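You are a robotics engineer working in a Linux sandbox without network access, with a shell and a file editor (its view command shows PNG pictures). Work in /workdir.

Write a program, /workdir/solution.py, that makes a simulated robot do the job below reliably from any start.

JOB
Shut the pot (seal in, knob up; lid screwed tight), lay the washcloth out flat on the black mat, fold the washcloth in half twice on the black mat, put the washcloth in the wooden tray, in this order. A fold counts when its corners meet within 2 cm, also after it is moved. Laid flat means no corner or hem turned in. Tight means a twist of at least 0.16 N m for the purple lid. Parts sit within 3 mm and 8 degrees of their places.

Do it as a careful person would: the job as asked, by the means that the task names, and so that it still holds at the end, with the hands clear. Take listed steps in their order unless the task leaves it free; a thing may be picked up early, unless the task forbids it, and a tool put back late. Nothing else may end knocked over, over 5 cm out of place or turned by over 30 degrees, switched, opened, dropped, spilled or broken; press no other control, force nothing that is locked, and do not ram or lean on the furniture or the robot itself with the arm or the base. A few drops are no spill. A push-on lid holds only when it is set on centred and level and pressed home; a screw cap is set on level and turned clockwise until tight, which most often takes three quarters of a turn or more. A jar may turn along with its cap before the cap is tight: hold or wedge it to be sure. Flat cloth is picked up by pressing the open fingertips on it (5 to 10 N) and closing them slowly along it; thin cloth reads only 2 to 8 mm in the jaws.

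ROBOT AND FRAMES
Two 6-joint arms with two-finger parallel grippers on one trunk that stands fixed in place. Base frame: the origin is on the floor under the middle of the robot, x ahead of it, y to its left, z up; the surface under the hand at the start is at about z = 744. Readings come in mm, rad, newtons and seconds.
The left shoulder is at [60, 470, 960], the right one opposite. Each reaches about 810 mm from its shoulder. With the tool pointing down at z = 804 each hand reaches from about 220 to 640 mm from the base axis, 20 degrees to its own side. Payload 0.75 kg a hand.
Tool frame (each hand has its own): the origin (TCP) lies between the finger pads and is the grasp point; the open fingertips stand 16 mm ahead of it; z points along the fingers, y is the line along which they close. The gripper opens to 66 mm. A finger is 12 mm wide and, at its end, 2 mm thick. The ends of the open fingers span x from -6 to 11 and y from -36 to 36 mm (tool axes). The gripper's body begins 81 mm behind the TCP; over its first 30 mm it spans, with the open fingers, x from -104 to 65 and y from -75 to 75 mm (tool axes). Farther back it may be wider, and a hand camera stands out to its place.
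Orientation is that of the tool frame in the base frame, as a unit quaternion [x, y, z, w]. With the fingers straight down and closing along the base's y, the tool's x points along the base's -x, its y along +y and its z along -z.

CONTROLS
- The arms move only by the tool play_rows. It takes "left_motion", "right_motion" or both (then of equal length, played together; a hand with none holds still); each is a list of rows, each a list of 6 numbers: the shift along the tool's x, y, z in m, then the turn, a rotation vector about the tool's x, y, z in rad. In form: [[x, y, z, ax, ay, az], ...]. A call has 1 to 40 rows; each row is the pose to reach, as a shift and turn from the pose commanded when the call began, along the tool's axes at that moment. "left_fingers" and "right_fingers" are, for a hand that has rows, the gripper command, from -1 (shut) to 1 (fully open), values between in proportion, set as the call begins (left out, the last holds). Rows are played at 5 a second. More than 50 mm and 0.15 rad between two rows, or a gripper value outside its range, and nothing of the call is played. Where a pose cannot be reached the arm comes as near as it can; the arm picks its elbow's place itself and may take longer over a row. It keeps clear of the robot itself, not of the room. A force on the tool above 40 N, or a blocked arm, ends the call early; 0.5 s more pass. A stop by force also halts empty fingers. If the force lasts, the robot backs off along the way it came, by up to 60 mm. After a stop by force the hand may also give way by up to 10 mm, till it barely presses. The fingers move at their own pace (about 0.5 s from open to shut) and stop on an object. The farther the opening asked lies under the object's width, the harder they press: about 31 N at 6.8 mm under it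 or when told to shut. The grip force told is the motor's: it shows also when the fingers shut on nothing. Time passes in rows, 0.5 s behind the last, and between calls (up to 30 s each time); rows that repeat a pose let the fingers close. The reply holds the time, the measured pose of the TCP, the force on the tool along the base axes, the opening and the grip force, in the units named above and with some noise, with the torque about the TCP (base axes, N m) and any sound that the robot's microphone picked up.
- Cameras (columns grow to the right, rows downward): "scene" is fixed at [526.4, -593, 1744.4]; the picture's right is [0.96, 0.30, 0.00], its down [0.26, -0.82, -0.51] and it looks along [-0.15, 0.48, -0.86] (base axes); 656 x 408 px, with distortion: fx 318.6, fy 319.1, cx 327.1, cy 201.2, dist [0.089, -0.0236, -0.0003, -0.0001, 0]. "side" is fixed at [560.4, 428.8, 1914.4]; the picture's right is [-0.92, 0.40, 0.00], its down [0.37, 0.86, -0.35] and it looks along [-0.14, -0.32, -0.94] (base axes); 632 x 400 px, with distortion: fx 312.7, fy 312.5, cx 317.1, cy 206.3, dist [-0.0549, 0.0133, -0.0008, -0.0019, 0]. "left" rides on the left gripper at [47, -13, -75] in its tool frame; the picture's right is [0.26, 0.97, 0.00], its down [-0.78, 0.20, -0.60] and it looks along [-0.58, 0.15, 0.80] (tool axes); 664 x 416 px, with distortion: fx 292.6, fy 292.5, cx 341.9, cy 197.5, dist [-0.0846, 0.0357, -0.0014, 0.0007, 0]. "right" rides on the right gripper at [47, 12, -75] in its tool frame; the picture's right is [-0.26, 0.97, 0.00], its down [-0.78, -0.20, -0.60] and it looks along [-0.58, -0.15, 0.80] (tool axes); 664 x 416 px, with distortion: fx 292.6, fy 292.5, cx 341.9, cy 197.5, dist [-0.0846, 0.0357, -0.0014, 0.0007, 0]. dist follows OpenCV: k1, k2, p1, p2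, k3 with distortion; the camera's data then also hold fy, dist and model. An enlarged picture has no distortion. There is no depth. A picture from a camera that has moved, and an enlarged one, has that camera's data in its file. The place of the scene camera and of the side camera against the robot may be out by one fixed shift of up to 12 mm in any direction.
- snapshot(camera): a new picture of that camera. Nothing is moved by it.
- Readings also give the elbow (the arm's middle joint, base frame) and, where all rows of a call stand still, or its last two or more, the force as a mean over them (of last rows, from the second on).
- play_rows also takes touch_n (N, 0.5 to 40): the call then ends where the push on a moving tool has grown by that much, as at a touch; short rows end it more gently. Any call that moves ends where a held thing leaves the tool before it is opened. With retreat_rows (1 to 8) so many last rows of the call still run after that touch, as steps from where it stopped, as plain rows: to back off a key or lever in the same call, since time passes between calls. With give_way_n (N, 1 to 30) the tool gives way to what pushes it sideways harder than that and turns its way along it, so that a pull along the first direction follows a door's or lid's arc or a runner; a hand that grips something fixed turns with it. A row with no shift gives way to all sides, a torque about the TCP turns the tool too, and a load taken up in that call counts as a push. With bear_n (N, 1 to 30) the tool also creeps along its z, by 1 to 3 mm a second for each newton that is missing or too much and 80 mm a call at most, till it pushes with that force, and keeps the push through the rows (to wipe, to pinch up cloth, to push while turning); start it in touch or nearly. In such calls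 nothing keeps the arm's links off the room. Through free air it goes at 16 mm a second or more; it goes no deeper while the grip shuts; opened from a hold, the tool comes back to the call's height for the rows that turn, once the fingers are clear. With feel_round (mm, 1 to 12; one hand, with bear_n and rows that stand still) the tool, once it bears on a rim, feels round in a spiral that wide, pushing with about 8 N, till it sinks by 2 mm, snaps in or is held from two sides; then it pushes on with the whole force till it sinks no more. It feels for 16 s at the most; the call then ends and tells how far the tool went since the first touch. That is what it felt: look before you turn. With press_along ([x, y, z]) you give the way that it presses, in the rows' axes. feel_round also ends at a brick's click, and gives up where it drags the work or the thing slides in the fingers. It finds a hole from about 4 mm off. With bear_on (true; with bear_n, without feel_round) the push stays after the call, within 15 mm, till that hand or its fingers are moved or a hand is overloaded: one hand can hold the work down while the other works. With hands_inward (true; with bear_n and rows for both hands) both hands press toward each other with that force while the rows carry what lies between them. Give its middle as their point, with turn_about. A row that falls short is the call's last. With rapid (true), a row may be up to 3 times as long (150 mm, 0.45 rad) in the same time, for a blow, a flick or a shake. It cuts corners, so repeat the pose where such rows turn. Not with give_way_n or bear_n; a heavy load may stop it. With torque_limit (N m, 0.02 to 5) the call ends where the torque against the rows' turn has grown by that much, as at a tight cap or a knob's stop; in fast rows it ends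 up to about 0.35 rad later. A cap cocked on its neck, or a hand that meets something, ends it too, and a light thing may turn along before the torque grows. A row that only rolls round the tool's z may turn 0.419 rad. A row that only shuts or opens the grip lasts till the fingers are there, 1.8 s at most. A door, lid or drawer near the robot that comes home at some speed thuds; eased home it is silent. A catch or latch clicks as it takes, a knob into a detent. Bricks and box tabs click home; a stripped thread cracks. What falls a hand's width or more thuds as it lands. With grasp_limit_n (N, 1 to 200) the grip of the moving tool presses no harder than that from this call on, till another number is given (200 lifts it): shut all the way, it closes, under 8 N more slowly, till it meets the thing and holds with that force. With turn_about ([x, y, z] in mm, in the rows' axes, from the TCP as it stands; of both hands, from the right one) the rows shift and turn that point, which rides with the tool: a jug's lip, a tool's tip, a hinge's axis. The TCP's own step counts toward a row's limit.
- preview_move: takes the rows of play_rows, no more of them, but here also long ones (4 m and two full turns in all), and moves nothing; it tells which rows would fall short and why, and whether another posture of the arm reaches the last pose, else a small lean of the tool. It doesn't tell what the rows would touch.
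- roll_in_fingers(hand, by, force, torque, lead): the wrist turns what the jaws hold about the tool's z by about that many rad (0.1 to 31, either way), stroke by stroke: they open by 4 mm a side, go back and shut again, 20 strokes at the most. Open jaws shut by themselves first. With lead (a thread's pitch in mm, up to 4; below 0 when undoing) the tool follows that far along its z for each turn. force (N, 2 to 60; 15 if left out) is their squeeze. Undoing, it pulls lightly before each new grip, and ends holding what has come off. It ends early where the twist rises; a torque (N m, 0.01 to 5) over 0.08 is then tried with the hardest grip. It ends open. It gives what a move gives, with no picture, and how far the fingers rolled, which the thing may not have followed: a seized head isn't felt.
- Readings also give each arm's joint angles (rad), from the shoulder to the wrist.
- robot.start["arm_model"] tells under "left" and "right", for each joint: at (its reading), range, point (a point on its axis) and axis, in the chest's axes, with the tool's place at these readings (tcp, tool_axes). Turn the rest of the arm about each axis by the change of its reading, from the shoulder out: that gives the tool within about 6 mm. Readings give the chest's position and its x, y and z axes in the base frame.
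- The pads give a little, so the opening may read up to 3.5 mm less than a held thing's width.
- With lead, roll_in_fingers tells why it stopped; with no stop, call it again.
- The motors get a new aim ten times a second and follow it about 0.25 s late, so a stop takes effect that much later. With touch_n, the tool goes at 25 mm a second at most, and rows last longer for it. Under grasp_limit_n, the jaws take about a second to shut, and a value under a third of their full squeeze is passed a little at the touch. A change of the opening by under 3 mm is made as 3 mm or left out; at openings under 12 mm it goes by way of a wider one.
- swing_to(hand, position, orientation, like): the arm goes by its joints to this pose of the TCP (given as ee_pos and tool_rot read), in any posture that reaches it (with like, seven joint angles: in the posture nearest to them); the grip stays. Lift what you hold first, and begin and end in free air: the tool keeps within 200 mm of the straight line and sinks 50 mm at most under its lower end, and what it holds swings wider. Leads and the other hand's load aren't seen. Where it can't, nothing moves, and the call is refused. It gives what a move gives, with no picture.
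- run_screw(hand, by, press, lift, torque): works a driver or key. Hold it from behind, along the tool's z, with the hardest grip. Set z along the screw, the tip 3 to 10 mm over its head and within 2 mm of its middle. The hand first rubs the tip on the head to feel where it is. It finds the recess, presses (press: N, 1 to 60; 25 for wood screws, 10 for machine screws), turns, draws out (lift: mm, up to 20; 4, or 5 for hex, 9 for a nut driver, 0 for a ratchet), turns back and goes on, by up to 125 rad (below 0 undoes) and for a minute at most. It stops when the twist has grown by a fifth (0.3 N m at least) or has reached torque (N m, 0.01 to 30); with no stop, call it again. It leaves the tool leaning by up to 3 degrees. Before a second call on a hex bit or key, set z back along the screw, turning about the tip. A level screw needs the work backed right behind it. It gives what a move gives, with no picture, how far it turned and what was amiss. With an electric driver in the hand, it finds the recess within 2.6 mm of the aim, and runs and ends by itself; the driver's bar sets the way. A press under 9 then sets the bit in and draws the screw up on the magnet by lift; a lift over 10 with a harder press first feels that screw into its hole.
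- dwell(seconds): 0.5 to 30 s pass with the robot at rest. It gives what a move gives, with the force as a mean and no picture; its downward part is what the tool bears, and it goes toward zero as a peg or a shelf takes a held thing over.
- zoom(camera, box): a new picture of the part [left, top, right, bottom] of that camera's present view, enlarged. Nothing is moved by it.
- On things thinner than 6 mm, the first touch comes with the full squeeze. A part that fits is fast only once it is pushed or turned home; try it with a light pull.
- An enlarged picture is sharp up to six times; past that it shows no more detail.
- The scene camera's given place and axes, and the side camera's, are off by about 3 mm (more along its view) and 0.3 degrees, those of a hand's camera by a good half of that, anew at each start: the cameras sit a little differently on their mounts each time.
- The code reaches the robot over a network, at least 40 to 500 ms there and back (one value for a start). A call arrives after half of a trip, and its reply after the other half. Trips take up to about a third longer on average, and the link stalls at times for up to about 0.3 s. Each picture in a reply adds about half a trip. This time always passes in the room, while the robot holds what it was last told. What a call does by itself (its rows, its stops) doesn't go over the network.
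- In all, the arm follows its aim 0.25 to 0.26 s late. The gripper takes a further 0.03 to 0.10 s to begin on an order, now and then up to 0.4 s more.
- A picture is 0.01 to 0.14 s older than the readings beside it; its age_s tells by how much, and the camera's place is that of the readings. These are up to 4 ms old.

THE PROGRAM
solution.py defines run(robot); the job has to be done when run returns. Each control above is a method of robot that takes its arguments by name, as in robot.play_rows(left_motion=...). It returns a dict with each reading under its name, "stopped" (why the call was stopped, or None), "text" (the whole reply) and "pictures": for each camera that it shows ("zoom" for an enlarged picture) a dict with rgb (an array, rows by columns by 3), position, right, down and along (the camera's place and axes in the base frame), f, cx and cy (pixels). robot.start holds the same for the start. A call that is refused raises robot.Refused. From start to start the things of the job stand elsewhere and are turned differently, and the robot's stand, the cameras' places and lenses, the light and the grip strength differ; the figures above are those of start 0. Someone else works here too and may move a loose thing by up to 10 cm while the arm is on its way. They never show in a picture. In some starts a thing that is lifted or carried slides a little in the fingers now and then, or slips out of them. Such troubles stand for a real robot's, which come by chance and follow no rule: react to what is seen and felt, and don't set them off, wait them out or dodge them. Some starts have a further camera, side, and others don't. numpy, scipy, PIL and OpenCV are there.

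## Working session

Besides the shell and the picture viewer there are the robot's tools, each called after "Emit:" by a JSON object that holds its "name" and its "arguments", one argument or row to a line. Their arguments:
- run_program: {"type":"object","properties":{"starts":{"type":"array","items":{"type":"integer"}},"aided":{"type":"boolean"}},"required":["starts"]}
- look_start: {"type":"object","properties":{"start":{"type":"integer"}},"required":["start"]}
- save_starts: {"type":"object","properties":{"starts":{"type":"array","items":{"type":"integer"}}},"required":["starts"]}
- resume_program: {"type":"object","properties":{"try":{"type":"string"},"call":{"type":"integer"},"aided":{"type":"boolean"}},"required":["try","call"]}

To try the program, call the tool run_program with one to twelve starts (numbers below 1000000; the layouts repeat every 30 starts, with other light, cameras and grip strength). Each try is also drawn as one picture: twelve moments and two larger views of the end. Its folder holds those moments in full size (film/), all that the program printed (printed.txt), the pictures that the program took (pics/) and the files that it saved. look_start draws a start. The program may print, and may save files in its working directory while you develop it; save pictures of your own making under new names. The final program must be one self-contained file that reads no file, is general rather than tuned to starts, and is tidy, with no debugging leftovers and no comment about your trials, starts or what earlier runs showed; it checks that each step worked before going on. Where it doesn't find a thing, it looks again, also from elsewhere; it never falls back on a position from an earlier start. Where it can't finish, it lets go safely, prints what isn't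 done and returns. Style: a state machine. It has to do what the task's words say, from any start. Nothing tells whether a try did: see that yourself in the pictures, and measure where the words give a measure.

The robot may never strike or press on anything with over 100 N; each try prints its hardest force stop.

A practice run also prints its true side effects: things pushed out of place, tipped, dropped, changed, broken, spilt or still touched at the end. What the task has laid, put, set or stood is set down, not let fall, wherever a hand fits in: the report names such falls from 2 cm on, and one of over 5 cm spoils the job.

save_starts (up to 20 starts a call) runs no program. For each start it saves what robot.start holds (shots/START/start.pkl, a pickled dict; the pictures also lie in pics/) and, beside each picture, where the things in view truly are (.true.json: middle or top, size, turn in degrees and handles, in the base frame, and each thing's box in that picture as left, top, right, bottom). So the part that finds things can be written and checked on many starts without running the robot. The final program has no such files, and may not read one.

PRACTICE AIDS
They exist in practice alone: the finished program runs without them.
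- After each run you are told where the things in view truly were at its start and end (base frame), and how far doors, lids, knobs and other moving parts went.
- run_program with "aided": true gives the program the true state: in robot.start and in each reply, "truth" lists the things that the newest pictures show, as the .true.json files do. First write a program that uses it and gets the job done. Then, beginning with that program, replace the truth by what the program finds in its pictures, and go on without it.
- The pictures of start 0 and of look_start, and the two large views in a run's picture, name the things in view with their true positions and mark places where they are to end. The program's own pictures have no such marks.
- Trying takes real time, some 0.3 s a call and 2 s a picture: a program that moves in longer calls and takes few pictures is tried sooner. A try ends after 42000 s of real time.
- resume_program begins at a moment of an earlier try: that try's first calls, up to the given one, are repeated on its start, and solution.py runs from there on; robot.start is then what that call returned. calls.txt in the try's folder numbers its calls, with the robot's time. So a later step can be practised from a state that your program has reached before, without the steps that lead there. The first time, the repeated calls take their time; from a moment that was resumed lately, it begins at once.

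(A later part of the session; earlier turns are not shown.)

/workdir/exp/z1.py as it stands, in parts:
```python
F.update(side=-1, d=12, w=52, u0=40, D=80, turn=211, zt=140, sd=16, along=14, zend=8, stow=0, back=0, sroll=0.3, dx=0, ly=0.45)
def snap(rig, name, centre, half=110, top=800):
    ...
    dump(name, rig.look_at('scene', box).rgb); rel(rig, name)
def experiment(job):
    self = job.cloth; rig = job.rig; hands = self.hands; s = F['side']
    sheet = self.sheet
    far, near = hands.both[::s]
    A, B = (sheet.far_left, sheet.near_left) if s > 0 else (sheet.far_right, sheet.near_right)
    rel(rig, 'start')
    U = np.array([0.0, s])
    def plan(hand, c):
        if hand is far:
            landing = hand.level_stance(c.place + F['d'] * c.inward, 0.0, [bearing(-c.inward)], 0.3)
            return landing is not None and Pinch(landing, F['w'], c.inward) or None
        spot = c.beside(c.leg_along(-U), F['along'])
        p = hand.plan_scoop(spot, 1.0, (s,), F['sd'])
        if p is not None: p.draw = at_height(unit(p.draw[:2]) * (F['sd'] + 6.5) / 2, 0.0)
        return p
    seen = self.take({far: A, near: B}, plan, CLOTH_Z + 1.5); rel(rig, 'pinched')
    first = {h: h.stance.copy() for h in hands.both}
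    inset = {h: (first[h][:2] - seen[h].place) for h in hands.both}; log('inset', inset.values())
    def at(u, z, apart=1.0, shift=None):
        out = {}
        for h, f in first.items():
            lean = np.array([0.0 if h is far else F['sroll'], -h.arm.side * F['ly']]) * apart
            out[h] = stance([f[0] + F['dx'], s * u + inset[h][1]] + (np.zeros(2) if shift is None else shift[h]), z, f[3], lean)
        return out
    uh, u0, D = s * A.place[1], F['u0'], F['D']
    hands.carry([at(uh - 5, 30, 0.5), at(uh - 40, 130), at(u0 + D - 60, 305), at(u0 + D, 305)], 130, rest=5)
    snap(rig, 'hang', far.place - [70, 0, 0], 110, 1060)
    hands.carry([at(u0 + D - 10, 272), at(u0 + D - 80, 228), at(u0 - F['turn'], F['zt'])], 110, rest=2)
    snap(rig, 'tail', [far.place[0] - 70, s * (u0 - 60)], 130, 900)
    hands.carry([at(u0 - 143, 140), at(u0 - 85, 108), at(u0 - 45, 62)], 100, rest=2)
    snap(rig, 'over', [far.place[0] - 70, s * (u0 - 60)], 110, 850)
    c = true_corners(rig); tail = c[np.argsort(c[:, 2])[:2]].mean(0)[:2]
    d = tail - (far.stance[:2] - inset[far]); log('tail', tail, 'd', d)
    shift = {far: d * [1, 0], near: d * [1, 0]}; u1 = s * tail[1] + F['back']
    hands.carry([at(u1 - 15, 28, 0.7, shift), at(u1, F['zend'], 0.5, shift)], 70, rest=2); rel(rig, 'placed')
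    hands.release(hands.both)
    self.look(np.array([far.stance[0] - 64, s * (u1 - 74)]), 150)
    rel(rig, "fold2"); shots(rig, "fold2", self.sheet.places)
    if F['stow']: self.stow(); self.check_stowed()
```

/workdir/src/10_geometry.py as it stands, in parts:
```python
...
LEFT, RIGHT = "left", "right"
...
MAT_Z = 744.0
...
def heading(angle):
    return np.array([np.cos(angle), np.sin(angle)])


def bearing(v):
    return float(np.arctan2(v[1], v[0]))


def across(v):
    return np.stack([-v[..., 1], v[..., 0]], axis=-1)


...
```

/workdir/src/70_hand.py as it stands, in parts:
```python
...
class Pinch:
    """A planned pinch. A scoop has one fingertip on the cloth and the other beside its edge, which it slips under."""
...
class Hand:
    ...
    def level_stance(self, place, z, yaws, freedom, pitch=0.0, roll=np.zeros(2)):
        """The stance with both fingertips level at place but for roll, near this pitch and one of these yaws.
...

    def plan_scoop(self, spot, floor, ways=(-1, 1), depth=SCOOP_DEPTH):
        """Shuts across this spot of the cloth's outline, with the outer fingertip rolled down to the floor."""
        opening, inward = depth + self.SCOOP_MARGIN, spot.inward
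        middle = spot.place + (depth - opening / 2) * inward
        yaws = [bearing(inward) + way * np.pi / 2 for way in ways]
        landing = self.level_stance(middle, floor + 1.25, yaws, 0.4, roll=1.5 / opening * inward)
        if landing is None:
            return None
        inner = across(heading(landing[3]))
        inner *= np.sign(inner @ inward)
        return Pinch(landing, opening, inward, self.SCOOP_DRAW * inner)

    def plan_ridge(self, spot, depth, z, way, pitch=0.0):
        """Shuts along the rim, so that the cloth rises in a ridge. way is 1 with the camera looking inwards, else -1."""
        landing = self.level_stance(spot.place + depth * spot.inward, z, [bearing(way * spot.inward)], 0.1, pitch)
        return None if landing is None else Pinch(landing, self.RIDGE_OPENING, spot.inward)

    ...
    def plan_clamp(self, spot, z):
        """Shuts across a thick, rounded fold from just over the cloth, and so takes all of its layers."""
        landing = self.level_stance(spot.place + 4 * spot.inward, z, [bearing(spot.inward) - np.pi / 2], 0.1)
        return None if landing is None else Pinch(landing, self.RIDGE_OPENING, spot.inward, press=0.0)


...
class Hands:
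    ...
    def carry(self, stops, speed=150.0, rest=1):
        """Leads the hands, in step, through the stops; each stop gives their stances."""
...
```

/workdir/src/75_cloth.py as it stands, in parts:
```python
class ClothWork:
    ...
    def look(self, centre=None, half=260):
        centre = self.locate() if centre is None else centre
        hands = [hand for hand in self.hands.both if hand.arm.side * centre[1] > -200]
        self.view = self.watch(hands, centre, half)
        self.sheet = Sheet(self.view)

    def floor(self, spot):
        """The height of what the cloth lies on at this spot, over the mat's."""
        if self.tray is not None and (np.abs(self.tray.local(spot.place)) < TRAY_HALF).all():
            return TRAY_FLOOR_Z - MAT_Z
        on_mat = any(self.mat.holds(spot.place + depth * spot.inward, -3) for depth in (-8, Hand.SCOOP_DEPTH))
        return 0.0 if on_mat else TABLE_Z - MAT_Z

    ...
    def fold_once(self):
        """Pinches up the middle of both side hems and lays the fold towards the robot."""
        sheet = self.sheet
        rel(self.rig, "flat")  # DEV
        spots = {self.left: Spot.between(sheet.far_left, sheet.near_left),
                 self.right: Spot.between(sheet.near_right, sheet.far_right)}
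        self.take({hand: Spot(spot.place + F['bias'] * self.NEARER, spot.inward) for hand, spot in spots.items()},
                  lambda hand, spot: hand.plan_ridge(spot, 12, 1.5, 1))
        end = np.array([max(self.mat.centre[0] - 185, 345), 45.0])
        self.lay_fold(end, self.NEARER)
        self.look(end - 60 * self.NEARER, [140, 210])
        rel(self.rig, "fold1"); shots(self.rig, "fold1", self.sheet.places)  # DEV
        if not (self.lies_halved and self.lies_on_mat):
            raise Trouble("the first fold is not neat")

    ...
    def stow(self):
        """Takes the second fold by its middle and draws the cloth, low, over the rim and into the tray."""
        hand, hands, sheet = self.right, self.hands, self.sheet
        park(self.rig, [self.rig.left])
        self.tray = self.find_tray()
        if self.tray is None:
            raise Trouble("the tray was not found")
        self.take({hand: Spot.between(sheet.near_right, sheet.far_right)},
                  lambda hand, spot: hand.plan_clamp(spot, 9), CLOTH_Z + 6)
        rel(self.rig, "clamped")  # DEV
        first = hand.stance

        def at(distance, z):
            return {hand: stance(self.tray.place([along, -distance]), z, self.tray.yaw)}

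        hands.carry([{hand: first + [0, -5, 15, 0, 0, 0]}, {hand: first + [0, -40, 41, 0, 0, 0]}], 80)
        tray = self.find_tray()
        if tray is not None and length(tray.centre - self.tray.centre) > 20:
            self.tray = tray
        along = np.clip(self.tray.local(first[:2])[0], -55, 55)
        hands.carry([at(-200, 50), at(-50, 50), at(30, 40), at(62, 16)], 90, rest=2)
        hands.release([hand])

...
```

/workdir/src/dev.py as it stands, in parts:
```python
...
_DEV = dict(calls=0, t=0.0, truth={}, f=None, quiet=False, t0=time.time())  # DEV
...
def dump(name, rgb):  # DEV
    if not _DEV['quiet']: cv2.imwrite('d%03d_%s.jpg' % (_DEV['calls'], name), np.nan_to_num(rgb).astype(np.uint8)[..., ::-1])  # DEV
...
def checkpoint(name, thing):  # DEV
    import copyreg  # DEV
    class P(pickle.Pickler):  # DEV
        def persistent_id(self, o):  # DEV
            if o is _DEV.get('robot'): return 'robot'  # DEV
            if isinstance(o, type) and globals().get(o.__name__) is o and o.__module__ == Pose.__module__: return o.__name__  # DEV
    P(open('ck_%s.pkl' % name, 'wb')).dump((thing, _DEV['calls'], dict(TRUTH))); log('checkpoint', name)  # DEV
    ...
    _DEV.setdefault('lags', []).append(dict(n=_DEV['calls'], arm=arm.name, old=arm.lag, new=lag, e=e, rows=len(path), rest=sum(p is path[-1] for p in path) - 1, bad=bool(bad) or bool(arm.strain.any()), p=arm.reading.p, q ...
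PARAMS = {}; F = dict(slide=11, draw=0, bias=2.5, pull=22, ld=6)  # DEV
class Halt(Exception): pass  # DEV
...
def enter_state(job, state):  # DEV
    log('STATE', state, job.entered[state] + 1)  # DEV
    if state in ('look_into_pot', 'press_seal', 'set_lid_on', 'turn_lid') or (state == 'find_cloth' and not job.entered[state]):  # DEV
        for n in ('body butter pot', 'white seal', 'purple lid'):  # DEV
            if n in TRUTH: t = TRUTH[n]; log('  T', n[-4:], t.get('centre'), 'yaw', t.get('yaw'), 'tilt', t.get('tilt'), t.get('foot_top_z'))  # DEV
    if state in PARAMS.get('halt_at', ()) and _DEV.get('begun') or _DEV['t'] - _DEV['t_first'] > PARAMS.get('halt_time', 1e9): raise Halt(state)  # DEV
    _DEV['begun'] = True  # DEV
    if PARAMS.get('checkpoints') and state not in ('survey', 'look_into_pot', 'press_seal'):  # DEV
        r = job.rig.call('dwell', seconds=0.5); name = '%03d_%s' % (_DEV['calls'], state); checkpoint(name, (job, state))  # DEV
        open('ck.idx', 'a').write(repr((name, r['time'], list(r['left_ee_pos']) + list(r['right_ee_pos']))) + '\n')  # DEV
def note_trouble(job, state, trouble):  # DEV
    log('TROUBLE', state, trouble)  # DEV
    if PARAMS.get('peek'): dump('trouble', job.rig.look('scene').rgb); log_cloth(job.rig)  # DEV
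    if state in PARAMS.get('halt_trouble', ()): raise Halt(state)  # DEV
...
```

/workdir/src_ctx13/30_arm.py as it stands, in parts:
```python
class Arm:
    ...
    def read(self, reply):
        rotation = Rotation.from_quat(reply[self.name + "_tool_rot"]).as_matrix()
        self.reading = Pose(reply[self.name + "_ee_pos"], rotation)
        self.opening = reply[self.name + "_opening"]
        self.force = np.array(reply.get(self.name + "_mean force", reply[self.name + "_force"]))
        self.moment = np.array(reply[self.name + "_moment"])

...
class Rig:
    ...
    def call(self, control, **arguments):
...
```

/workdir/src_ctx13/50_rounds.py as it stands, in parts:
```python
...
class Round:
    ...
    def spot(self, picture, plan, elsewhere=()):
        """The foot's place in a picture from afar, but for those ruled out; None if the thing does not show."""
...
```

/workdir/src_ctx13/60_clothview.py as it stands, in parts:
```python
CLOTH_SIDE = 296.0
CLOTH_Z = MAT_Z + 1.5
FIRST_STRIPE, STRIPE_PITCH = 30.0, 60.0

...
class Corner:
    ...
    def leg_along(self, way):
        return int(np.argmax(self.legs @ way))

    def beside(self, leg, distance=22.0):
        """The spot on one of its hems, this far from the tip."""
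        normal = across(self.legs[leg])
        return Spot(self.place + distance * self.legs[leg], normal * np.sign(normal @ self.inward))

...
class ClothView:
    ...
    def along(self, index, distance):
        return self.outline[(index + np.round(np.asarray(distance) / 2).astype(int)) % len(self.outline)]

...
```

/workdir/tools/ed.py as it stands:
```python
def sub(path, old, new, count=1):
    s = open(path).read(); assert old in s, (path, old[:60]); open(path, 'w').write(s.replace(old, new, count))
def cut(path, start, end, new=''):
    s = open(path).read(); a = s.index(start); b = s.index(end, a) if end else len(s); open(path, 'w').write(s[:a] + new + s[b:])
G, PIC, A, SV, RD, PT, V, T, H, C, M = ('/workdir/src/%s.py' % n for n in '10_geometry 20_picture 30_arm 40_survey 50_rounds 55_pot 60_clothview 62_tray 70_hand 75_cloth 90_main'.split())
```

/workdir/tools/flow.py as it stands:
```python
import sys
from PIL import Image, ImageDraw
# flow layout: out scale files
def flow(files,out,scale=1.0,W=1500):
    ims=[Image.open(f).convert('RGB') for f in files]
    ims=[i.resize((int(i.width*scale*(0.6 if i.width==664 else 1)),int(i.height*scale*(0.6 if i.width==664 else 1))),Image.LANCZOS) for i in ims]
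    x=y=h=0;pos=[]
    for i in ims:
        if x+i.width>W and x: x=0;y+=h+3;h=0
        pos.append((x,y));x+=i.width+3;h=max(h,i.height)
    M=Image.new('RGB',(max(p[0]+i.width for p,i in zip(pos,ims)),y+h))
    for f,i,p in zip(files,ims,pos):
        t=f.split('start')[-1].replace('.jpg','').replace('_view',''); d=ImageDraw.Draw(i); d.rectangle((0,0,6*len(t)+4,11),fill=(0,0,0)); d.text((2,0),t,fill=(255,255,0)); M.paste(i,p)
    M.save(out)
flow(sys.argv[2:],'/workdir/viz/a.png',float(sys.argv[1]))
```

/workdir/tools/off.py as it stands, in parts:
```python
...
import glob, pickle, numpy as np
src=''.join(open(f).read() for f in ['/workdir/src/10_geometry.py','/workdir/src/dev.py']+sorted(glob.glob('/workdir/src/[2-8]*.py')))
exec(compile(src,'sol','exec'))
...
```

View /workdir/viz/a.png

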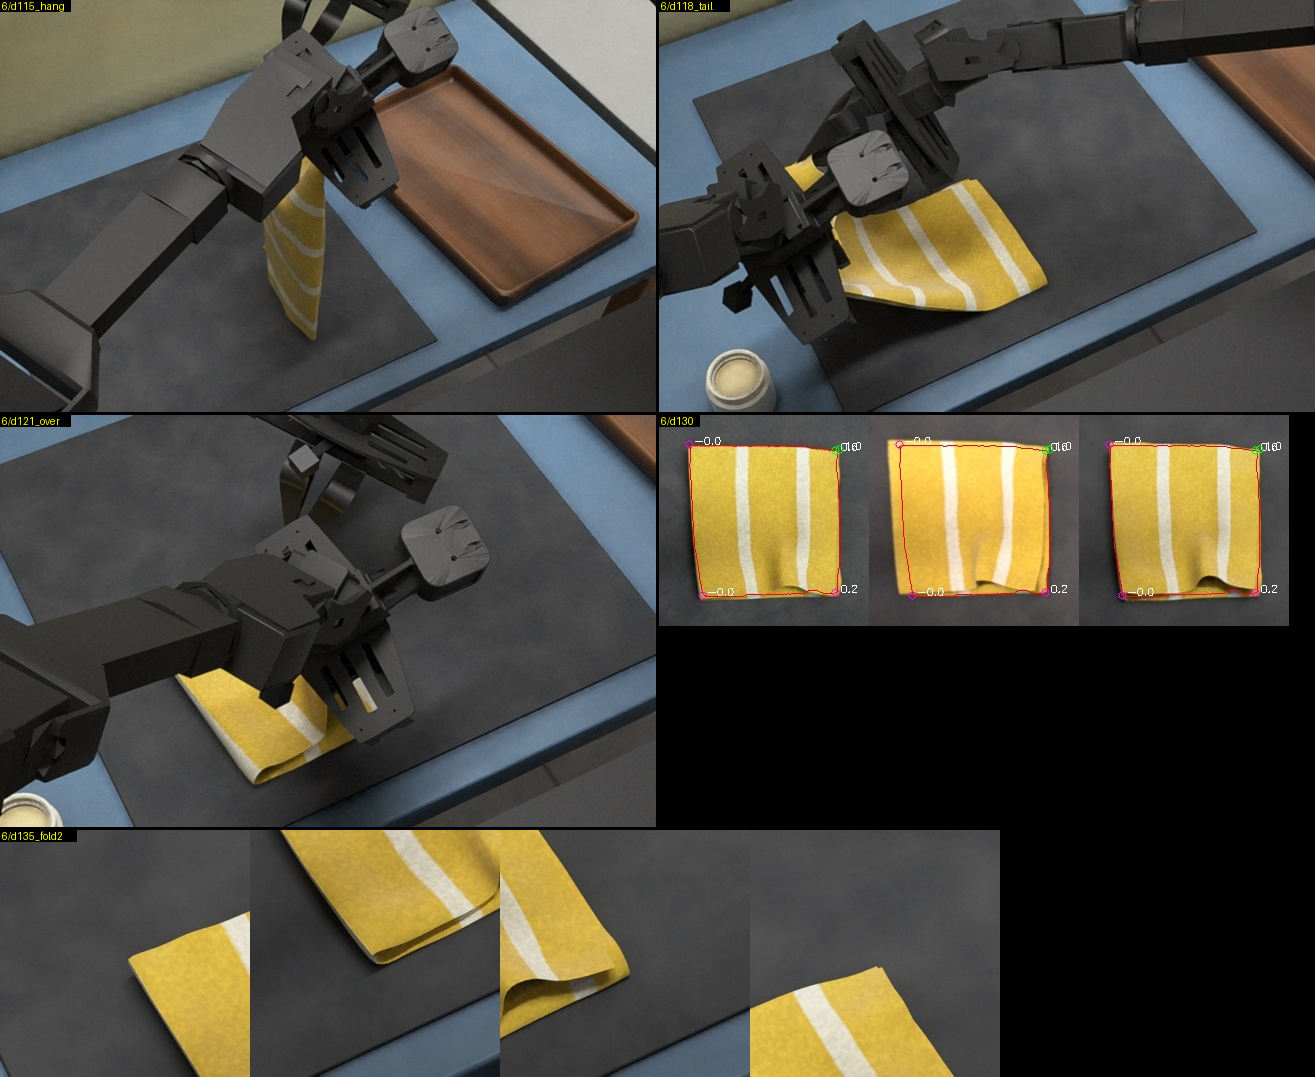

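```bash
cd /workdir && python3 - <<'EOF'
s=open('exp/z1.py').read()
s=s.replace("    sheet = self.sheet\n","    if F.get('f1'): self.fold_once(); checkpoint('f1', job)\n    sheet = self.sheet\n")
s=s.replace("side=-1,","side=1, f1=1,").replace("u0=40, D=80, turn=211","u0=50, D=60, turn=175").replace("stow=0","stow=1")
s=s.replace("    hands.carry([at(u0 - 143, 140), at(u0 - 85, 108), at(u0 - 45, 62)], 100, rest=2)\n","""    own(rig, 'turn'); hands.carry([at(u0 - 143, 140), at(u0 - 85, 108)], 100, rest=2); own(rig, 'mid')
    hands.carry([at(u0 - 45, 62)], 100, rest=2); own(rig, 'over')
""")
s=s.replace("def experiment(job):","def own(rig, name):\n    if F.get('own', 1): dump(name + '_own', np.hstack([rig.look(n).rgb for n in (LEFT, RIGHT)]))\ndef experiment(job):")
open('exp/z1.py','w').write(s)
EOF
PYTHONPATH=tools python3 - <<'EOF'
from ed import *
sub(C, "end = np.array([max(self.mat.centre[0] - 185, 345), 45.0])", "end = np.array([max(self.mat.centre[0] - 185, 330), self.mat.centre[1] - 55])")
EOF
./mk 'skip_pot=1,peek=1' exp/z1.py
```

```text
(no output)
```

Emit:
{"name": "resume_program", "arguments": {
  "try": "117_start24",
  "call": 85,
  "aided": true
}}

```text
start 24: the program ran to its end; ended at 240 s after 90 calls; force stops 0; side effects: none; picture: runs/120_start24/film.png
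truly, at the start (base frame, mm): body butter pot middle [332.0, 393.0, 766.0], turned -32.0 degrees; white seal middle [302.0, 480.0, 746.0], turned 97.0 degrees; purple lid middle [416.0, 602.0, 750.0], turned 58.0 degrees; washcloth middle [567.0, 470.0, 764.0], its own corners [[575.0, 477.0, 741.0], [606.0, 374.0, 748.0], [503.0, 510.0, 741.0], [573.0, 600.0, 745.0]], 23% lying open; black mat top [490.0, 100.0, 744.0], turned -90.0 degrees; cloth tray top [522.0, -302.0, 746.0], turned -96.0 degrees
truly, at the end (base frame, mm): body butter pot middle [332.0, 393.0, 766.0], turned -32.0 degrees; white seal middle [302.0, 480.0, 746.0], turned 97.0 degrees; purple lid middle [416.0, 602.0, 750.0], turned 58.0 degrees; washcloth middle [456.0, -292.0, 752.0], its own corners [[508.0, -205.0, 752.0], [526.0, -224.0, 747.0], [533.0, -244.0, 766.0], [517.0, -232.0, 751.0]], 27% lying open; black mat top [490.0, 100.0, 744.0], turned -90.0 degrees; cloth tray top [522.0, -302.0, 746.0], turned -96.0 degrees; wooden tray middle [522.0, -302.0, 754.0], turned -96.0 degrees
EXC
```

```bash
cd /workdir && G='REL\|told\|tail\|Trouble\|stopped\|sheet\|landed\|shut' W=170 ./lg 120 | tail -24; python3 tools/flow.py 0.55 $(ls runs/120_start24/d*.jpg | grep 'own\|tail\|over')
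```

```text
[92 154s]   shut right 2.9 moved [-0.7  0.2  1. ] roll -0.25 [ 1.4  1.5 13.4]
[97 158s] REL hang BR [535,-100,43] TR-BR [-25,3,1] BL [534,190,40] TL-BL [-20,1,-2]
[104 168s] sheet [390.5  45.8] sides [143.5 300.1 146.7 299.7] fill 1.002 gaps [1.8 0.7 4.5 2.7] shown 1.0 turn -0.62 scores [0.9, 0.8, 0.9, 1.0]
[105 168s] REL fold1 BR [461,-101,9] TR-BR [-3,1,-8] BL [462,194,9] TL-BL [0,1,-8]
[110 168s] REL start BR [461,-101,9] TR-BR [-3,1,-8] BL [462,194,9] TL-BL [0,1,-8]
[115 178s]   landed left [455.2 186.7   0. ] off [-1.7 -0.4  1.4] yaw 46.72 lean [0. 0.] roll 0.07 [-0.6  0.5 11.6]
[115 178s]   landed right [320.8 184.    2.2] off [0.2 4.  0.3] yaw 89.9 lean [ 3.9 40.1] roll 2.97 [ -7.  -10.1   8.3]
[116 180s]   shut left 1.4 moved [-1.2 -1.2  1.2] roll 0.18 [ 1.5 -1.4 11.1]
[116 180s]   shut right 1.8 moved [5.6 3.1 1.8] roll 3.13 [-3.5 -4.9  7.6]
[119 180s] REL pinched BR [460,-98,9] TR-BR [-3,-1,-8] BL [454,186,13] TL-BL [2,2,-12]
[122 187s] REL hang BR [438,63,38] TR-BR [-17,13,-12] BL [456,104,304] TL-BL [2,-3,-12]
[125 191s] REL tail BR [468,24,1] TR-BR [-17,18,5] BL [452,-125,151] TL-BL [5,-8,-9]
[135 196s] REL over BR [469,21,1] TR-BR [-17,18,4] BL [455,5,77] TL-BL [1,-4,-12] BL-BR [-14,-16,76] ALL 79.7 xy 38.2
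[135 196s] tail [460.7  30.2] d [-2.7 25.2]
[137 199s] REL placed BR [469,21,1] TR-BR [-17,17,5] BL [453,25,20] TL-BL [2,-1,-13] BL-BR [-16,4,19] ALL 25.2 xy 24.0
[143 207s] sheet [390.8 -33. ] sides [137.8 135.8 151.9 152.5] fill 1.014 gaps [12.9  3.1  2.9  5. ] shown 1.0 turn -3.03 scores [0.0, 0.3, -0.1, -0.2]
[144 207s] REL fold2 BR [469,21,1] TR-BR [-17,18,1] BL [456,29,10] TL-BL [1,-6,-2] BL-BR [-13,8,9] ALL 24.8 xy 24.8
[156 221s]   landed right [386.4 -95.7   9. ] off [-0.3 -3.  -3. ] yaw -7.6 lean [ 0. -0.] roll -0.63 [-2.1 -2.5  1.6]
[157 222s]   shut right 2.2 moved [-0.3 -3.2 -3.2] roll -0.74 [-1.1 -1.6  2.1]
[159 222s] REL clamped BR [469,21,1] TR-BR [-17,17,3] BL [459,15,13] TL-BL [-1,-4,-5] BL-BR [-10,-6,12] ALL 27.9 xy 27.7
[167 237s] sheet [ 487.3 -280.2] sides [337.5 184.9 140.8 239.7] fill 0.590 gaps [25.  25.   1.1  2.6] shown 1.0 turn -5.51 scores [0.0, 0.0, -0.0, -0.1]
[171 238s] REL stowed BR [516,-224,3] TR-BR [-18,19,5] BL [523,-244,22] TL-BL [-16,12,-15] BL-BR [7,-20,19] ALL 48.4 xy 46.3
    raise Trouble("the folds have come apart")
<run_path>.Trouble: the folds have come apart
```

View /workdir/viz/a.png

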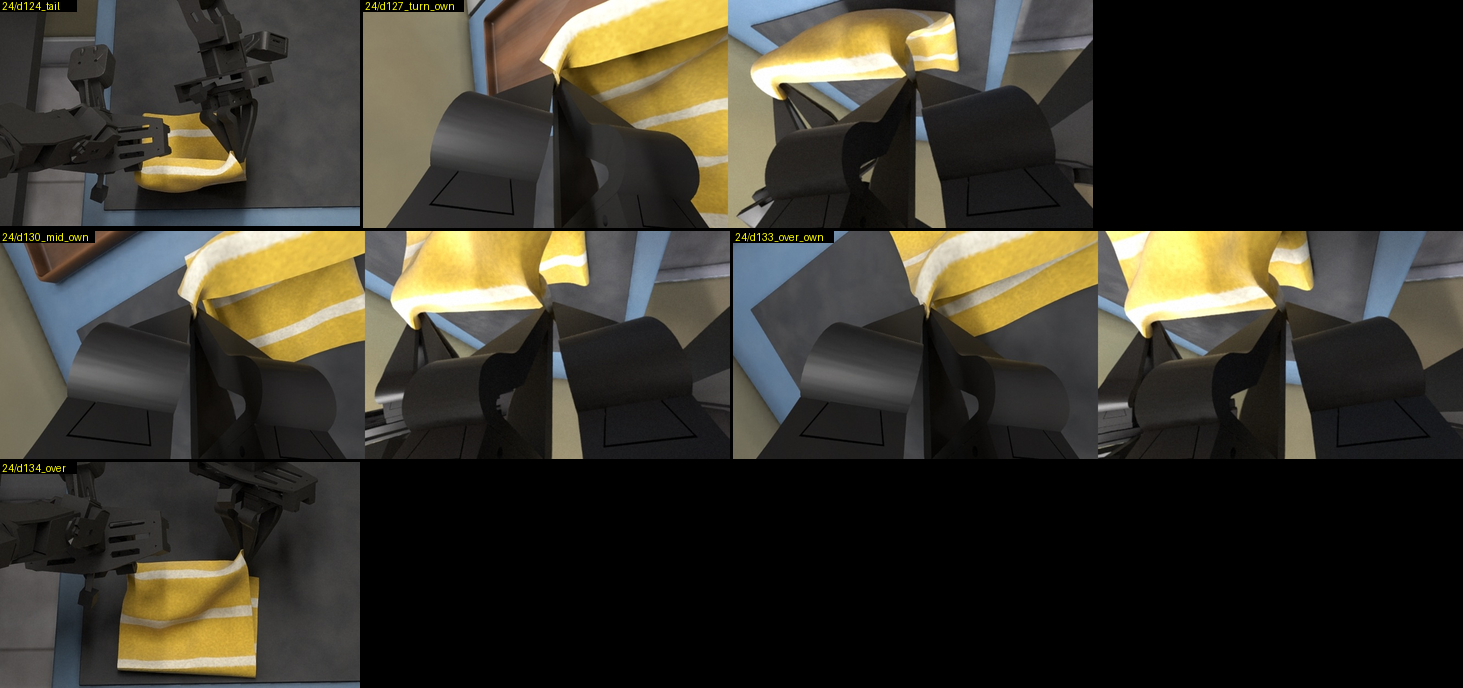

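```bash
cd /workdir && PYTHONPATH=tools python3 - <<'EOF'
from ed import *
cut(H, "    def plan_scoop(", "    def plan_ridge(", '''    def plan_scoop(self, spot, floor, ways=(-1, 1), depth=SCOOP_DEPTH, layers=1):
        """Shuts across this spot of the cloth's outline, with the outer fingertip rolled down to the floor.

        On a fold the inner fingertip is kept where it landed, or it would drag the top layer along."""
        opening, inward, thickness = depth + self.SCOOP_MARGIN, spot.inward, layers * CLOTH_THICKNESS
        middle = spot.place + (depth - opening / 2) * inward
        yaws = [bearing(inward) + way * np.pi / 2 for way in ways]
        landing = self.level_stance(middle, floor + 0.5 + thickness / 2, yaws, 0.4, roll=thickness / opening * inward)
        if landing is None:
            return None
        inner = across(heading(landing[3]))
        inner *= np.sign(inner @ inward)
        return Pinch(landing, opening, inward, (self.SCOOP_DRAW if layers == 1 else opening / 2) * inner)

    def plan_straddle(self, corner):
        """Shuts across a corner from the floor on both sides of it, and so takes all of its layers."""
        landing = self.level_stance(corner.place + F['d'] * corner.inward, 0.0, [bearing(-corner.inward) + F['skew']], 0.1)
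        return None if landing is None else Pinch(landing, F['w'], corner.inward)

''')
sub(V, "CLOTH_Z = MAT_Z + 1.5\n", "CLOTH_THICKNESS = 1.5\nCLOTH_Z = MAT_Z + CLOTH_THICKNESS\n")
sub(C, "lambda hand, spot: hand.plan_clamp(spot, 9), CLOTH_Z + 6)", "lambda hand, spot: hand.plan_scoop(spot, 0.0, (-1,), F['cd'], F['cl']), CLOTH_Z + 5)")
D='/workdir/src/dev.py'
sub(D, "F = dict(slide=11,", "F = dict(d=12, w=52, skew=0, cd=24, cl=3, slide=11,")
cut(D, "    if PARAMS.get('checkpoints') and state", "def note_trouble", '''    if PARAMS.get('checkpoints') and state not in ('survey', 'look_into_pot', 'press_seal'): ck(job, state)  # DEV
def ck(job, state):  # DEV
    r = job.rig.call('dwell', seconds=0.5); name = '%03d_%s' % (_DEV['calls'], state); checkpoint(name, (job, state))  # DEV
    open('ck.idx', 'a').write(repr((name, r['time'], list(r['left_ee_pos']) + list(r['right_ee_pos']))) + '\\n')  # DEV
''')
Z='/workdir/exp/z1.py'
cut(Z, "        if hand is far:\n            landing", "    seen = self.take", '''        if hand is far: return hand.plan_straddle(c)
        return hand.plan_scoop(c.beside(c.leg_along(-U), F['along']), 0.0, (s,), F['sd'], 2)
''')
sub(Z, "d=12, w=52, ", "own=0, ")
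sub(Z, "if F.get('f1'): self.fold_once(); checkpoint('f1', job)", "if self.sheet.sides.min() > 200: self.fold_once(); ck(job, 'fold_twice')")
sub(Z, "    if F['stow']: self", "    if F['stow']: ck(job, 'stow'); self")
EOF
echo "['121', dict(d=20, w=66), dict(d=25, w=66)]" > queue.txt; ./mk 'skip_pot=1,peek=1,queue=1' exp/z1.py
```

```text
(no output)
```

Emit:
{"name": "resume_program", "arguments": {
  "try": "117_start24",
  "call": 85,
  "aided": true
}}

```text
start 24: the program ran to its end; ended at 241 s after 86 calls; force stops 0; side effects: none; picture: runs/121_start24/film.png
truly, at the start (base frame, mm): body butter pot middle [332.0, 393.0, 766.0], turned -32.0 degrees; white seal middle [302.0, 480.0, 746.0], turned 97.0 degrees; purple lid middle [416.0, 602.0, 750.0], turned 58.0 degrees; washcloth middle [567.0, 470.0, 764.0], its own corners [[575.0, 477.0, 741.0], [606.0, 374.0, 748.0], [503.0, 510.0, 741.0], [573.0, 600.0, 745.0]], 23% lying open; black mat top [490.0, 100.0, 744.0], turned -90.0 degrees; cloth tray top [522.0, -302.0, 746.0], turned -96.0 degrees
truly, at the end (base frame, mm): body butter pot middle [332.0, 393.0, 766.0], turned -32.0 degrees; white seal middle [302.0, 480.0, 746.0], turned 97.0 degrees; purple lid middle [416.0, 602.0, 750.0], turned 58.0 degrees; washcloth middle [459.0, -306.0, 752.0], its own corners [[524.0, -236.0, 752.0], [527.0, -253.0, 747.0], [538.0, -259.0, 751.0], [536.0, -274.0, 749.0]], 25% lying open; black mat top [490.0, 100.0, 744.0], turned -90.0 degrees; cloth tray top [522.0, -302.0, 746.0], turned -96.0 degrees; wooden tray middle [522.0, -302.0, 754.0], turned -96.0 degrees
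```

Emit:
{"name": "resume_program", "arguments": {
  "try": "117_start24",
  "call": 85,
  "aided": true
}}

```text
start 24: the program ran to its end; ended at 241 s after 86 calls; force stops 0; side effects: none; picture: runs/122_start24/film.png
truly, at the start (base frame, mm): body butter pot middle [332.0, 393.0, 766.0], turned -32.0 degrees; white seal middle [302.0, 480.0, 746.0], turned 97.0 degrees; purple lid middle [416.0, 602.0, 750.0], turned 58.0 degrees; washcloth middle [567.0, 470.0, 764.0], its own corners [[575.0, 477.0, 741.0], [606.0, 374.0, 748.0], [503.0, 510.0, 741.0], [573.0, 600.0, 745.0]], 23% lying open; black mat top [490.0, 100.0, 744.0], turned -90.0 degrees; cloth tray top [522.0, -302.0, 746.0], turned -96.0 degrees
truly, at the end (base frame, mm): body butter pot middle [332.0, 393.0, 766.0], turned -32.0 degrees; white seal middle [302.0, 480.0, 746.0], turned 97.0 degrees; purple lid middle [416.0, 602.0, 750.0], turned 58.0 degrees; washcloth middle [458.0, -310.0, 753.0], its own corners [[530.0, -256.0, 749.0], [539.0, -276.0, 747.0], [519.0, -226.0, 752.0], [514.0, -220.0, 748.0]], 27% lying open; black mat top [490.0, 100.0, 744.0], turned -90.0 degrees; cloth tray top [522.0, -302.0, 746.0], turned -96.0 degrees; wooden tray middle [522.0, -302.0, 754.0], turned -96.0 degrees
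EXC
```

```bash
cd /workdir && for r in 121 122; do G='REL\|told\|Trouble\|stopped\|shut' X='REL over\|REL start' W=140 ./lg $r | tail -12; done; cat runs/121*/ck.idx | cut -c1-30
```

```text
[97 157s] REL hang BR [540,-99,45] TR-BR [-24,3,0] BL [537,191,41] TL-BL [-22,1,-2]
[105 168s] REL fold1 BR [458,-103,9] TR-BR [-3,1,-8] BL [464,191,10] TL-BL [-1,2,-9]
[117 181s]   shut left 1.8 moved [ 0.3 -2.   1.4] roll -0.17 [ 2.  -0.7 12.9]
[117 181s]   shut right 2.2 moved [8.7 0.6 0.9] roll 10.04 [-2.  -1.9  9.5]
[120 181s] REL pinched BR [459,-94,9] TR-BR [-4,-5,-8] BL [451,177,4] TL-BL [4,5,-3]
[123 188s] REL hang BR [471,50,60] TR-BR [-3,13,-7] BL [452,93,299] TL-BL [4,3,-4]
[126 192s] REL tail BR [472,-17,1] TR-BR [-11,25,2] BL [450,-142,141] TL-BL [6,2,-3]
[132 198s] REL placed BR [472,-17,1] TR-BR [-11,24,4] BL [455,-17,7] TL-BL [4,3,-3] BL-BR [-17,0,6] ALL 26.7 xy 26.4
[139 207s] REL fold2 BR [472,-17,1] TR-BR [-15,33,10] BL [463,-19,19] TL-BL [-4,4,-13] BL-BR [-9,-2,18] ALL 37.6 xy 36.2
[153 224s]   shut right 23.4 moved [ 6.1  6.7 -0.6] roll 7.65 [ -7.3 -12.2  16.8]
[155 224s] REL clamped BR [472,-17,1] TR-BR [-16,36,11] BL [465,-18,17] TL-BL [-4,4,-13] BL-BR [-7,-1,16] ALL 40.9 xy 39.4
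[167 240s] REL stowed BR [517,-253,3] TR-BR [-3,17,5] BL [528,-259,7] TL-BL [-2,-15,-2] BL-BR [11,-6,4] ALL 40.0 xy 39.8
[117 181s]   shut left 2.9 moved [-7.4  6.5  1.9] roll 0.33 [-8.5  7.2 21.8]
[117 181s]   shut right 1.8 moved [15.8 -0.7  1.9] roll 10.25 [-2.1 -4.3  7.8]
[120 181s] REL pinched BR [469,-81,9] TR-BR [-8,-10,-8] BL [450,194,21] TL-BL [1,-2,-8]
[123 188s] REL hang BR [493,60,83] TR-BR [-1,13,-16] BL [452,115,310] TL-BL [0,-5,-5]
[126 192s] REL tail BR [488,-35,1] TR-BR [2,17,0] BL [445,-117,144] TL-BL [1,-6,-2]
[132 199s] REL placed BR [491,-38,1] TR-BR [1,17,3] BL [473,-21,26] TL-BL [1,-5,-4] BL-BR [-18,17,25] ALL 35.2 xy 24.8
[139 207s] REL fold2 BR [491,-38,1] TR-BR [1,17,3] BL [482,-21,26] TL-BL [-8,-1,-18] BL-BR [-9,17,25] ALL 31.5 xy 23.3
[153 224s]   shut right 9.4 moved [ 5.4 13.7  1.6] roll 8.5 [-5. -7. 14.]
[155 224s] REL clamped BR [491,-38,1] TR-BR [2,17,3] BL [483,-16,20] TL-BL [-11,-3,-17] BL-BR [-8,22,19] ALL 30.1 xy 26.9
[167 240s] REL stowed BR [529,-276,3] TR-BR [-9,20,2] BL [509,-226,8] TL-BL [-5,6,-4] BL-BR [-20,50,5] ALL 61.3 xy 61.3
    raise Trouble("the folds have come apart")
<run_path>.Trouble: the folds have come apart
('110_fold_twice', 169.9, [304
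('144_stow', 209.8, [293.8, 10
```

```bash
cd /workdir && grep 'carried\|landed\|inset' runs/121_start24/log.txt | tail -n +7 | head -8 | cut -c1-170; python3 tools/flow.py 0.9 runs/120_start24/d*peek.jpg runs/120_start24/d121_hang.jpg  $(ls runs/121_start24/d*.jpg | grep 'd11[5-9]\|d12\|d13') $(ls runs/122_start24/d*.jpg | grep 'd11[6-9]\|d12[0-3]')
```

```text
[116 179s]   landed left [451.1 178.7   0. ] off [ 0.1 -0.4  1. ] yaw 46.78 lean [0. 0.] roll -0.17 [-0.7  2.1 12.1]
[116 179s]   landed right [324.8 183.1   2. ] off [1.9 2.8 0.8] yaw 81.69 lean [12.9 35.8] roll 9.78 [-2.4 -1.5 11.9]
[120 181s] inset dict_values([array([-13.4, -16.5]), array([ 12.8, -13.6])])
[121 188s]   carried left 1.8 [449.3  92.  299.1] off [-2.1 -1.5 -5.9] yaw 46.78 tilt 26.39
[121 188s]   carried right 2.2 [336.3  92.5 303.4] off [ 2.7 -3.9 -1.6] yaw 81.69 tilt 39.16
[124 192s]   carried left 1.8 [ 448.9 -145.9  143. ] off [-2.5 -4.3  3. ] yaw 46.78 tilt 54.27
[124 192s]   carried right 2.2 [ 333.6 -136.6  143.2] off [0.  2.  3.2] yaw 81.69 tilt 31.75
[127 194s]   carried left 1.8 [452.3 -51.4 100.6] off [ 0.9  0.1 -7.4] yaw 46.78 tilt 33.07
```

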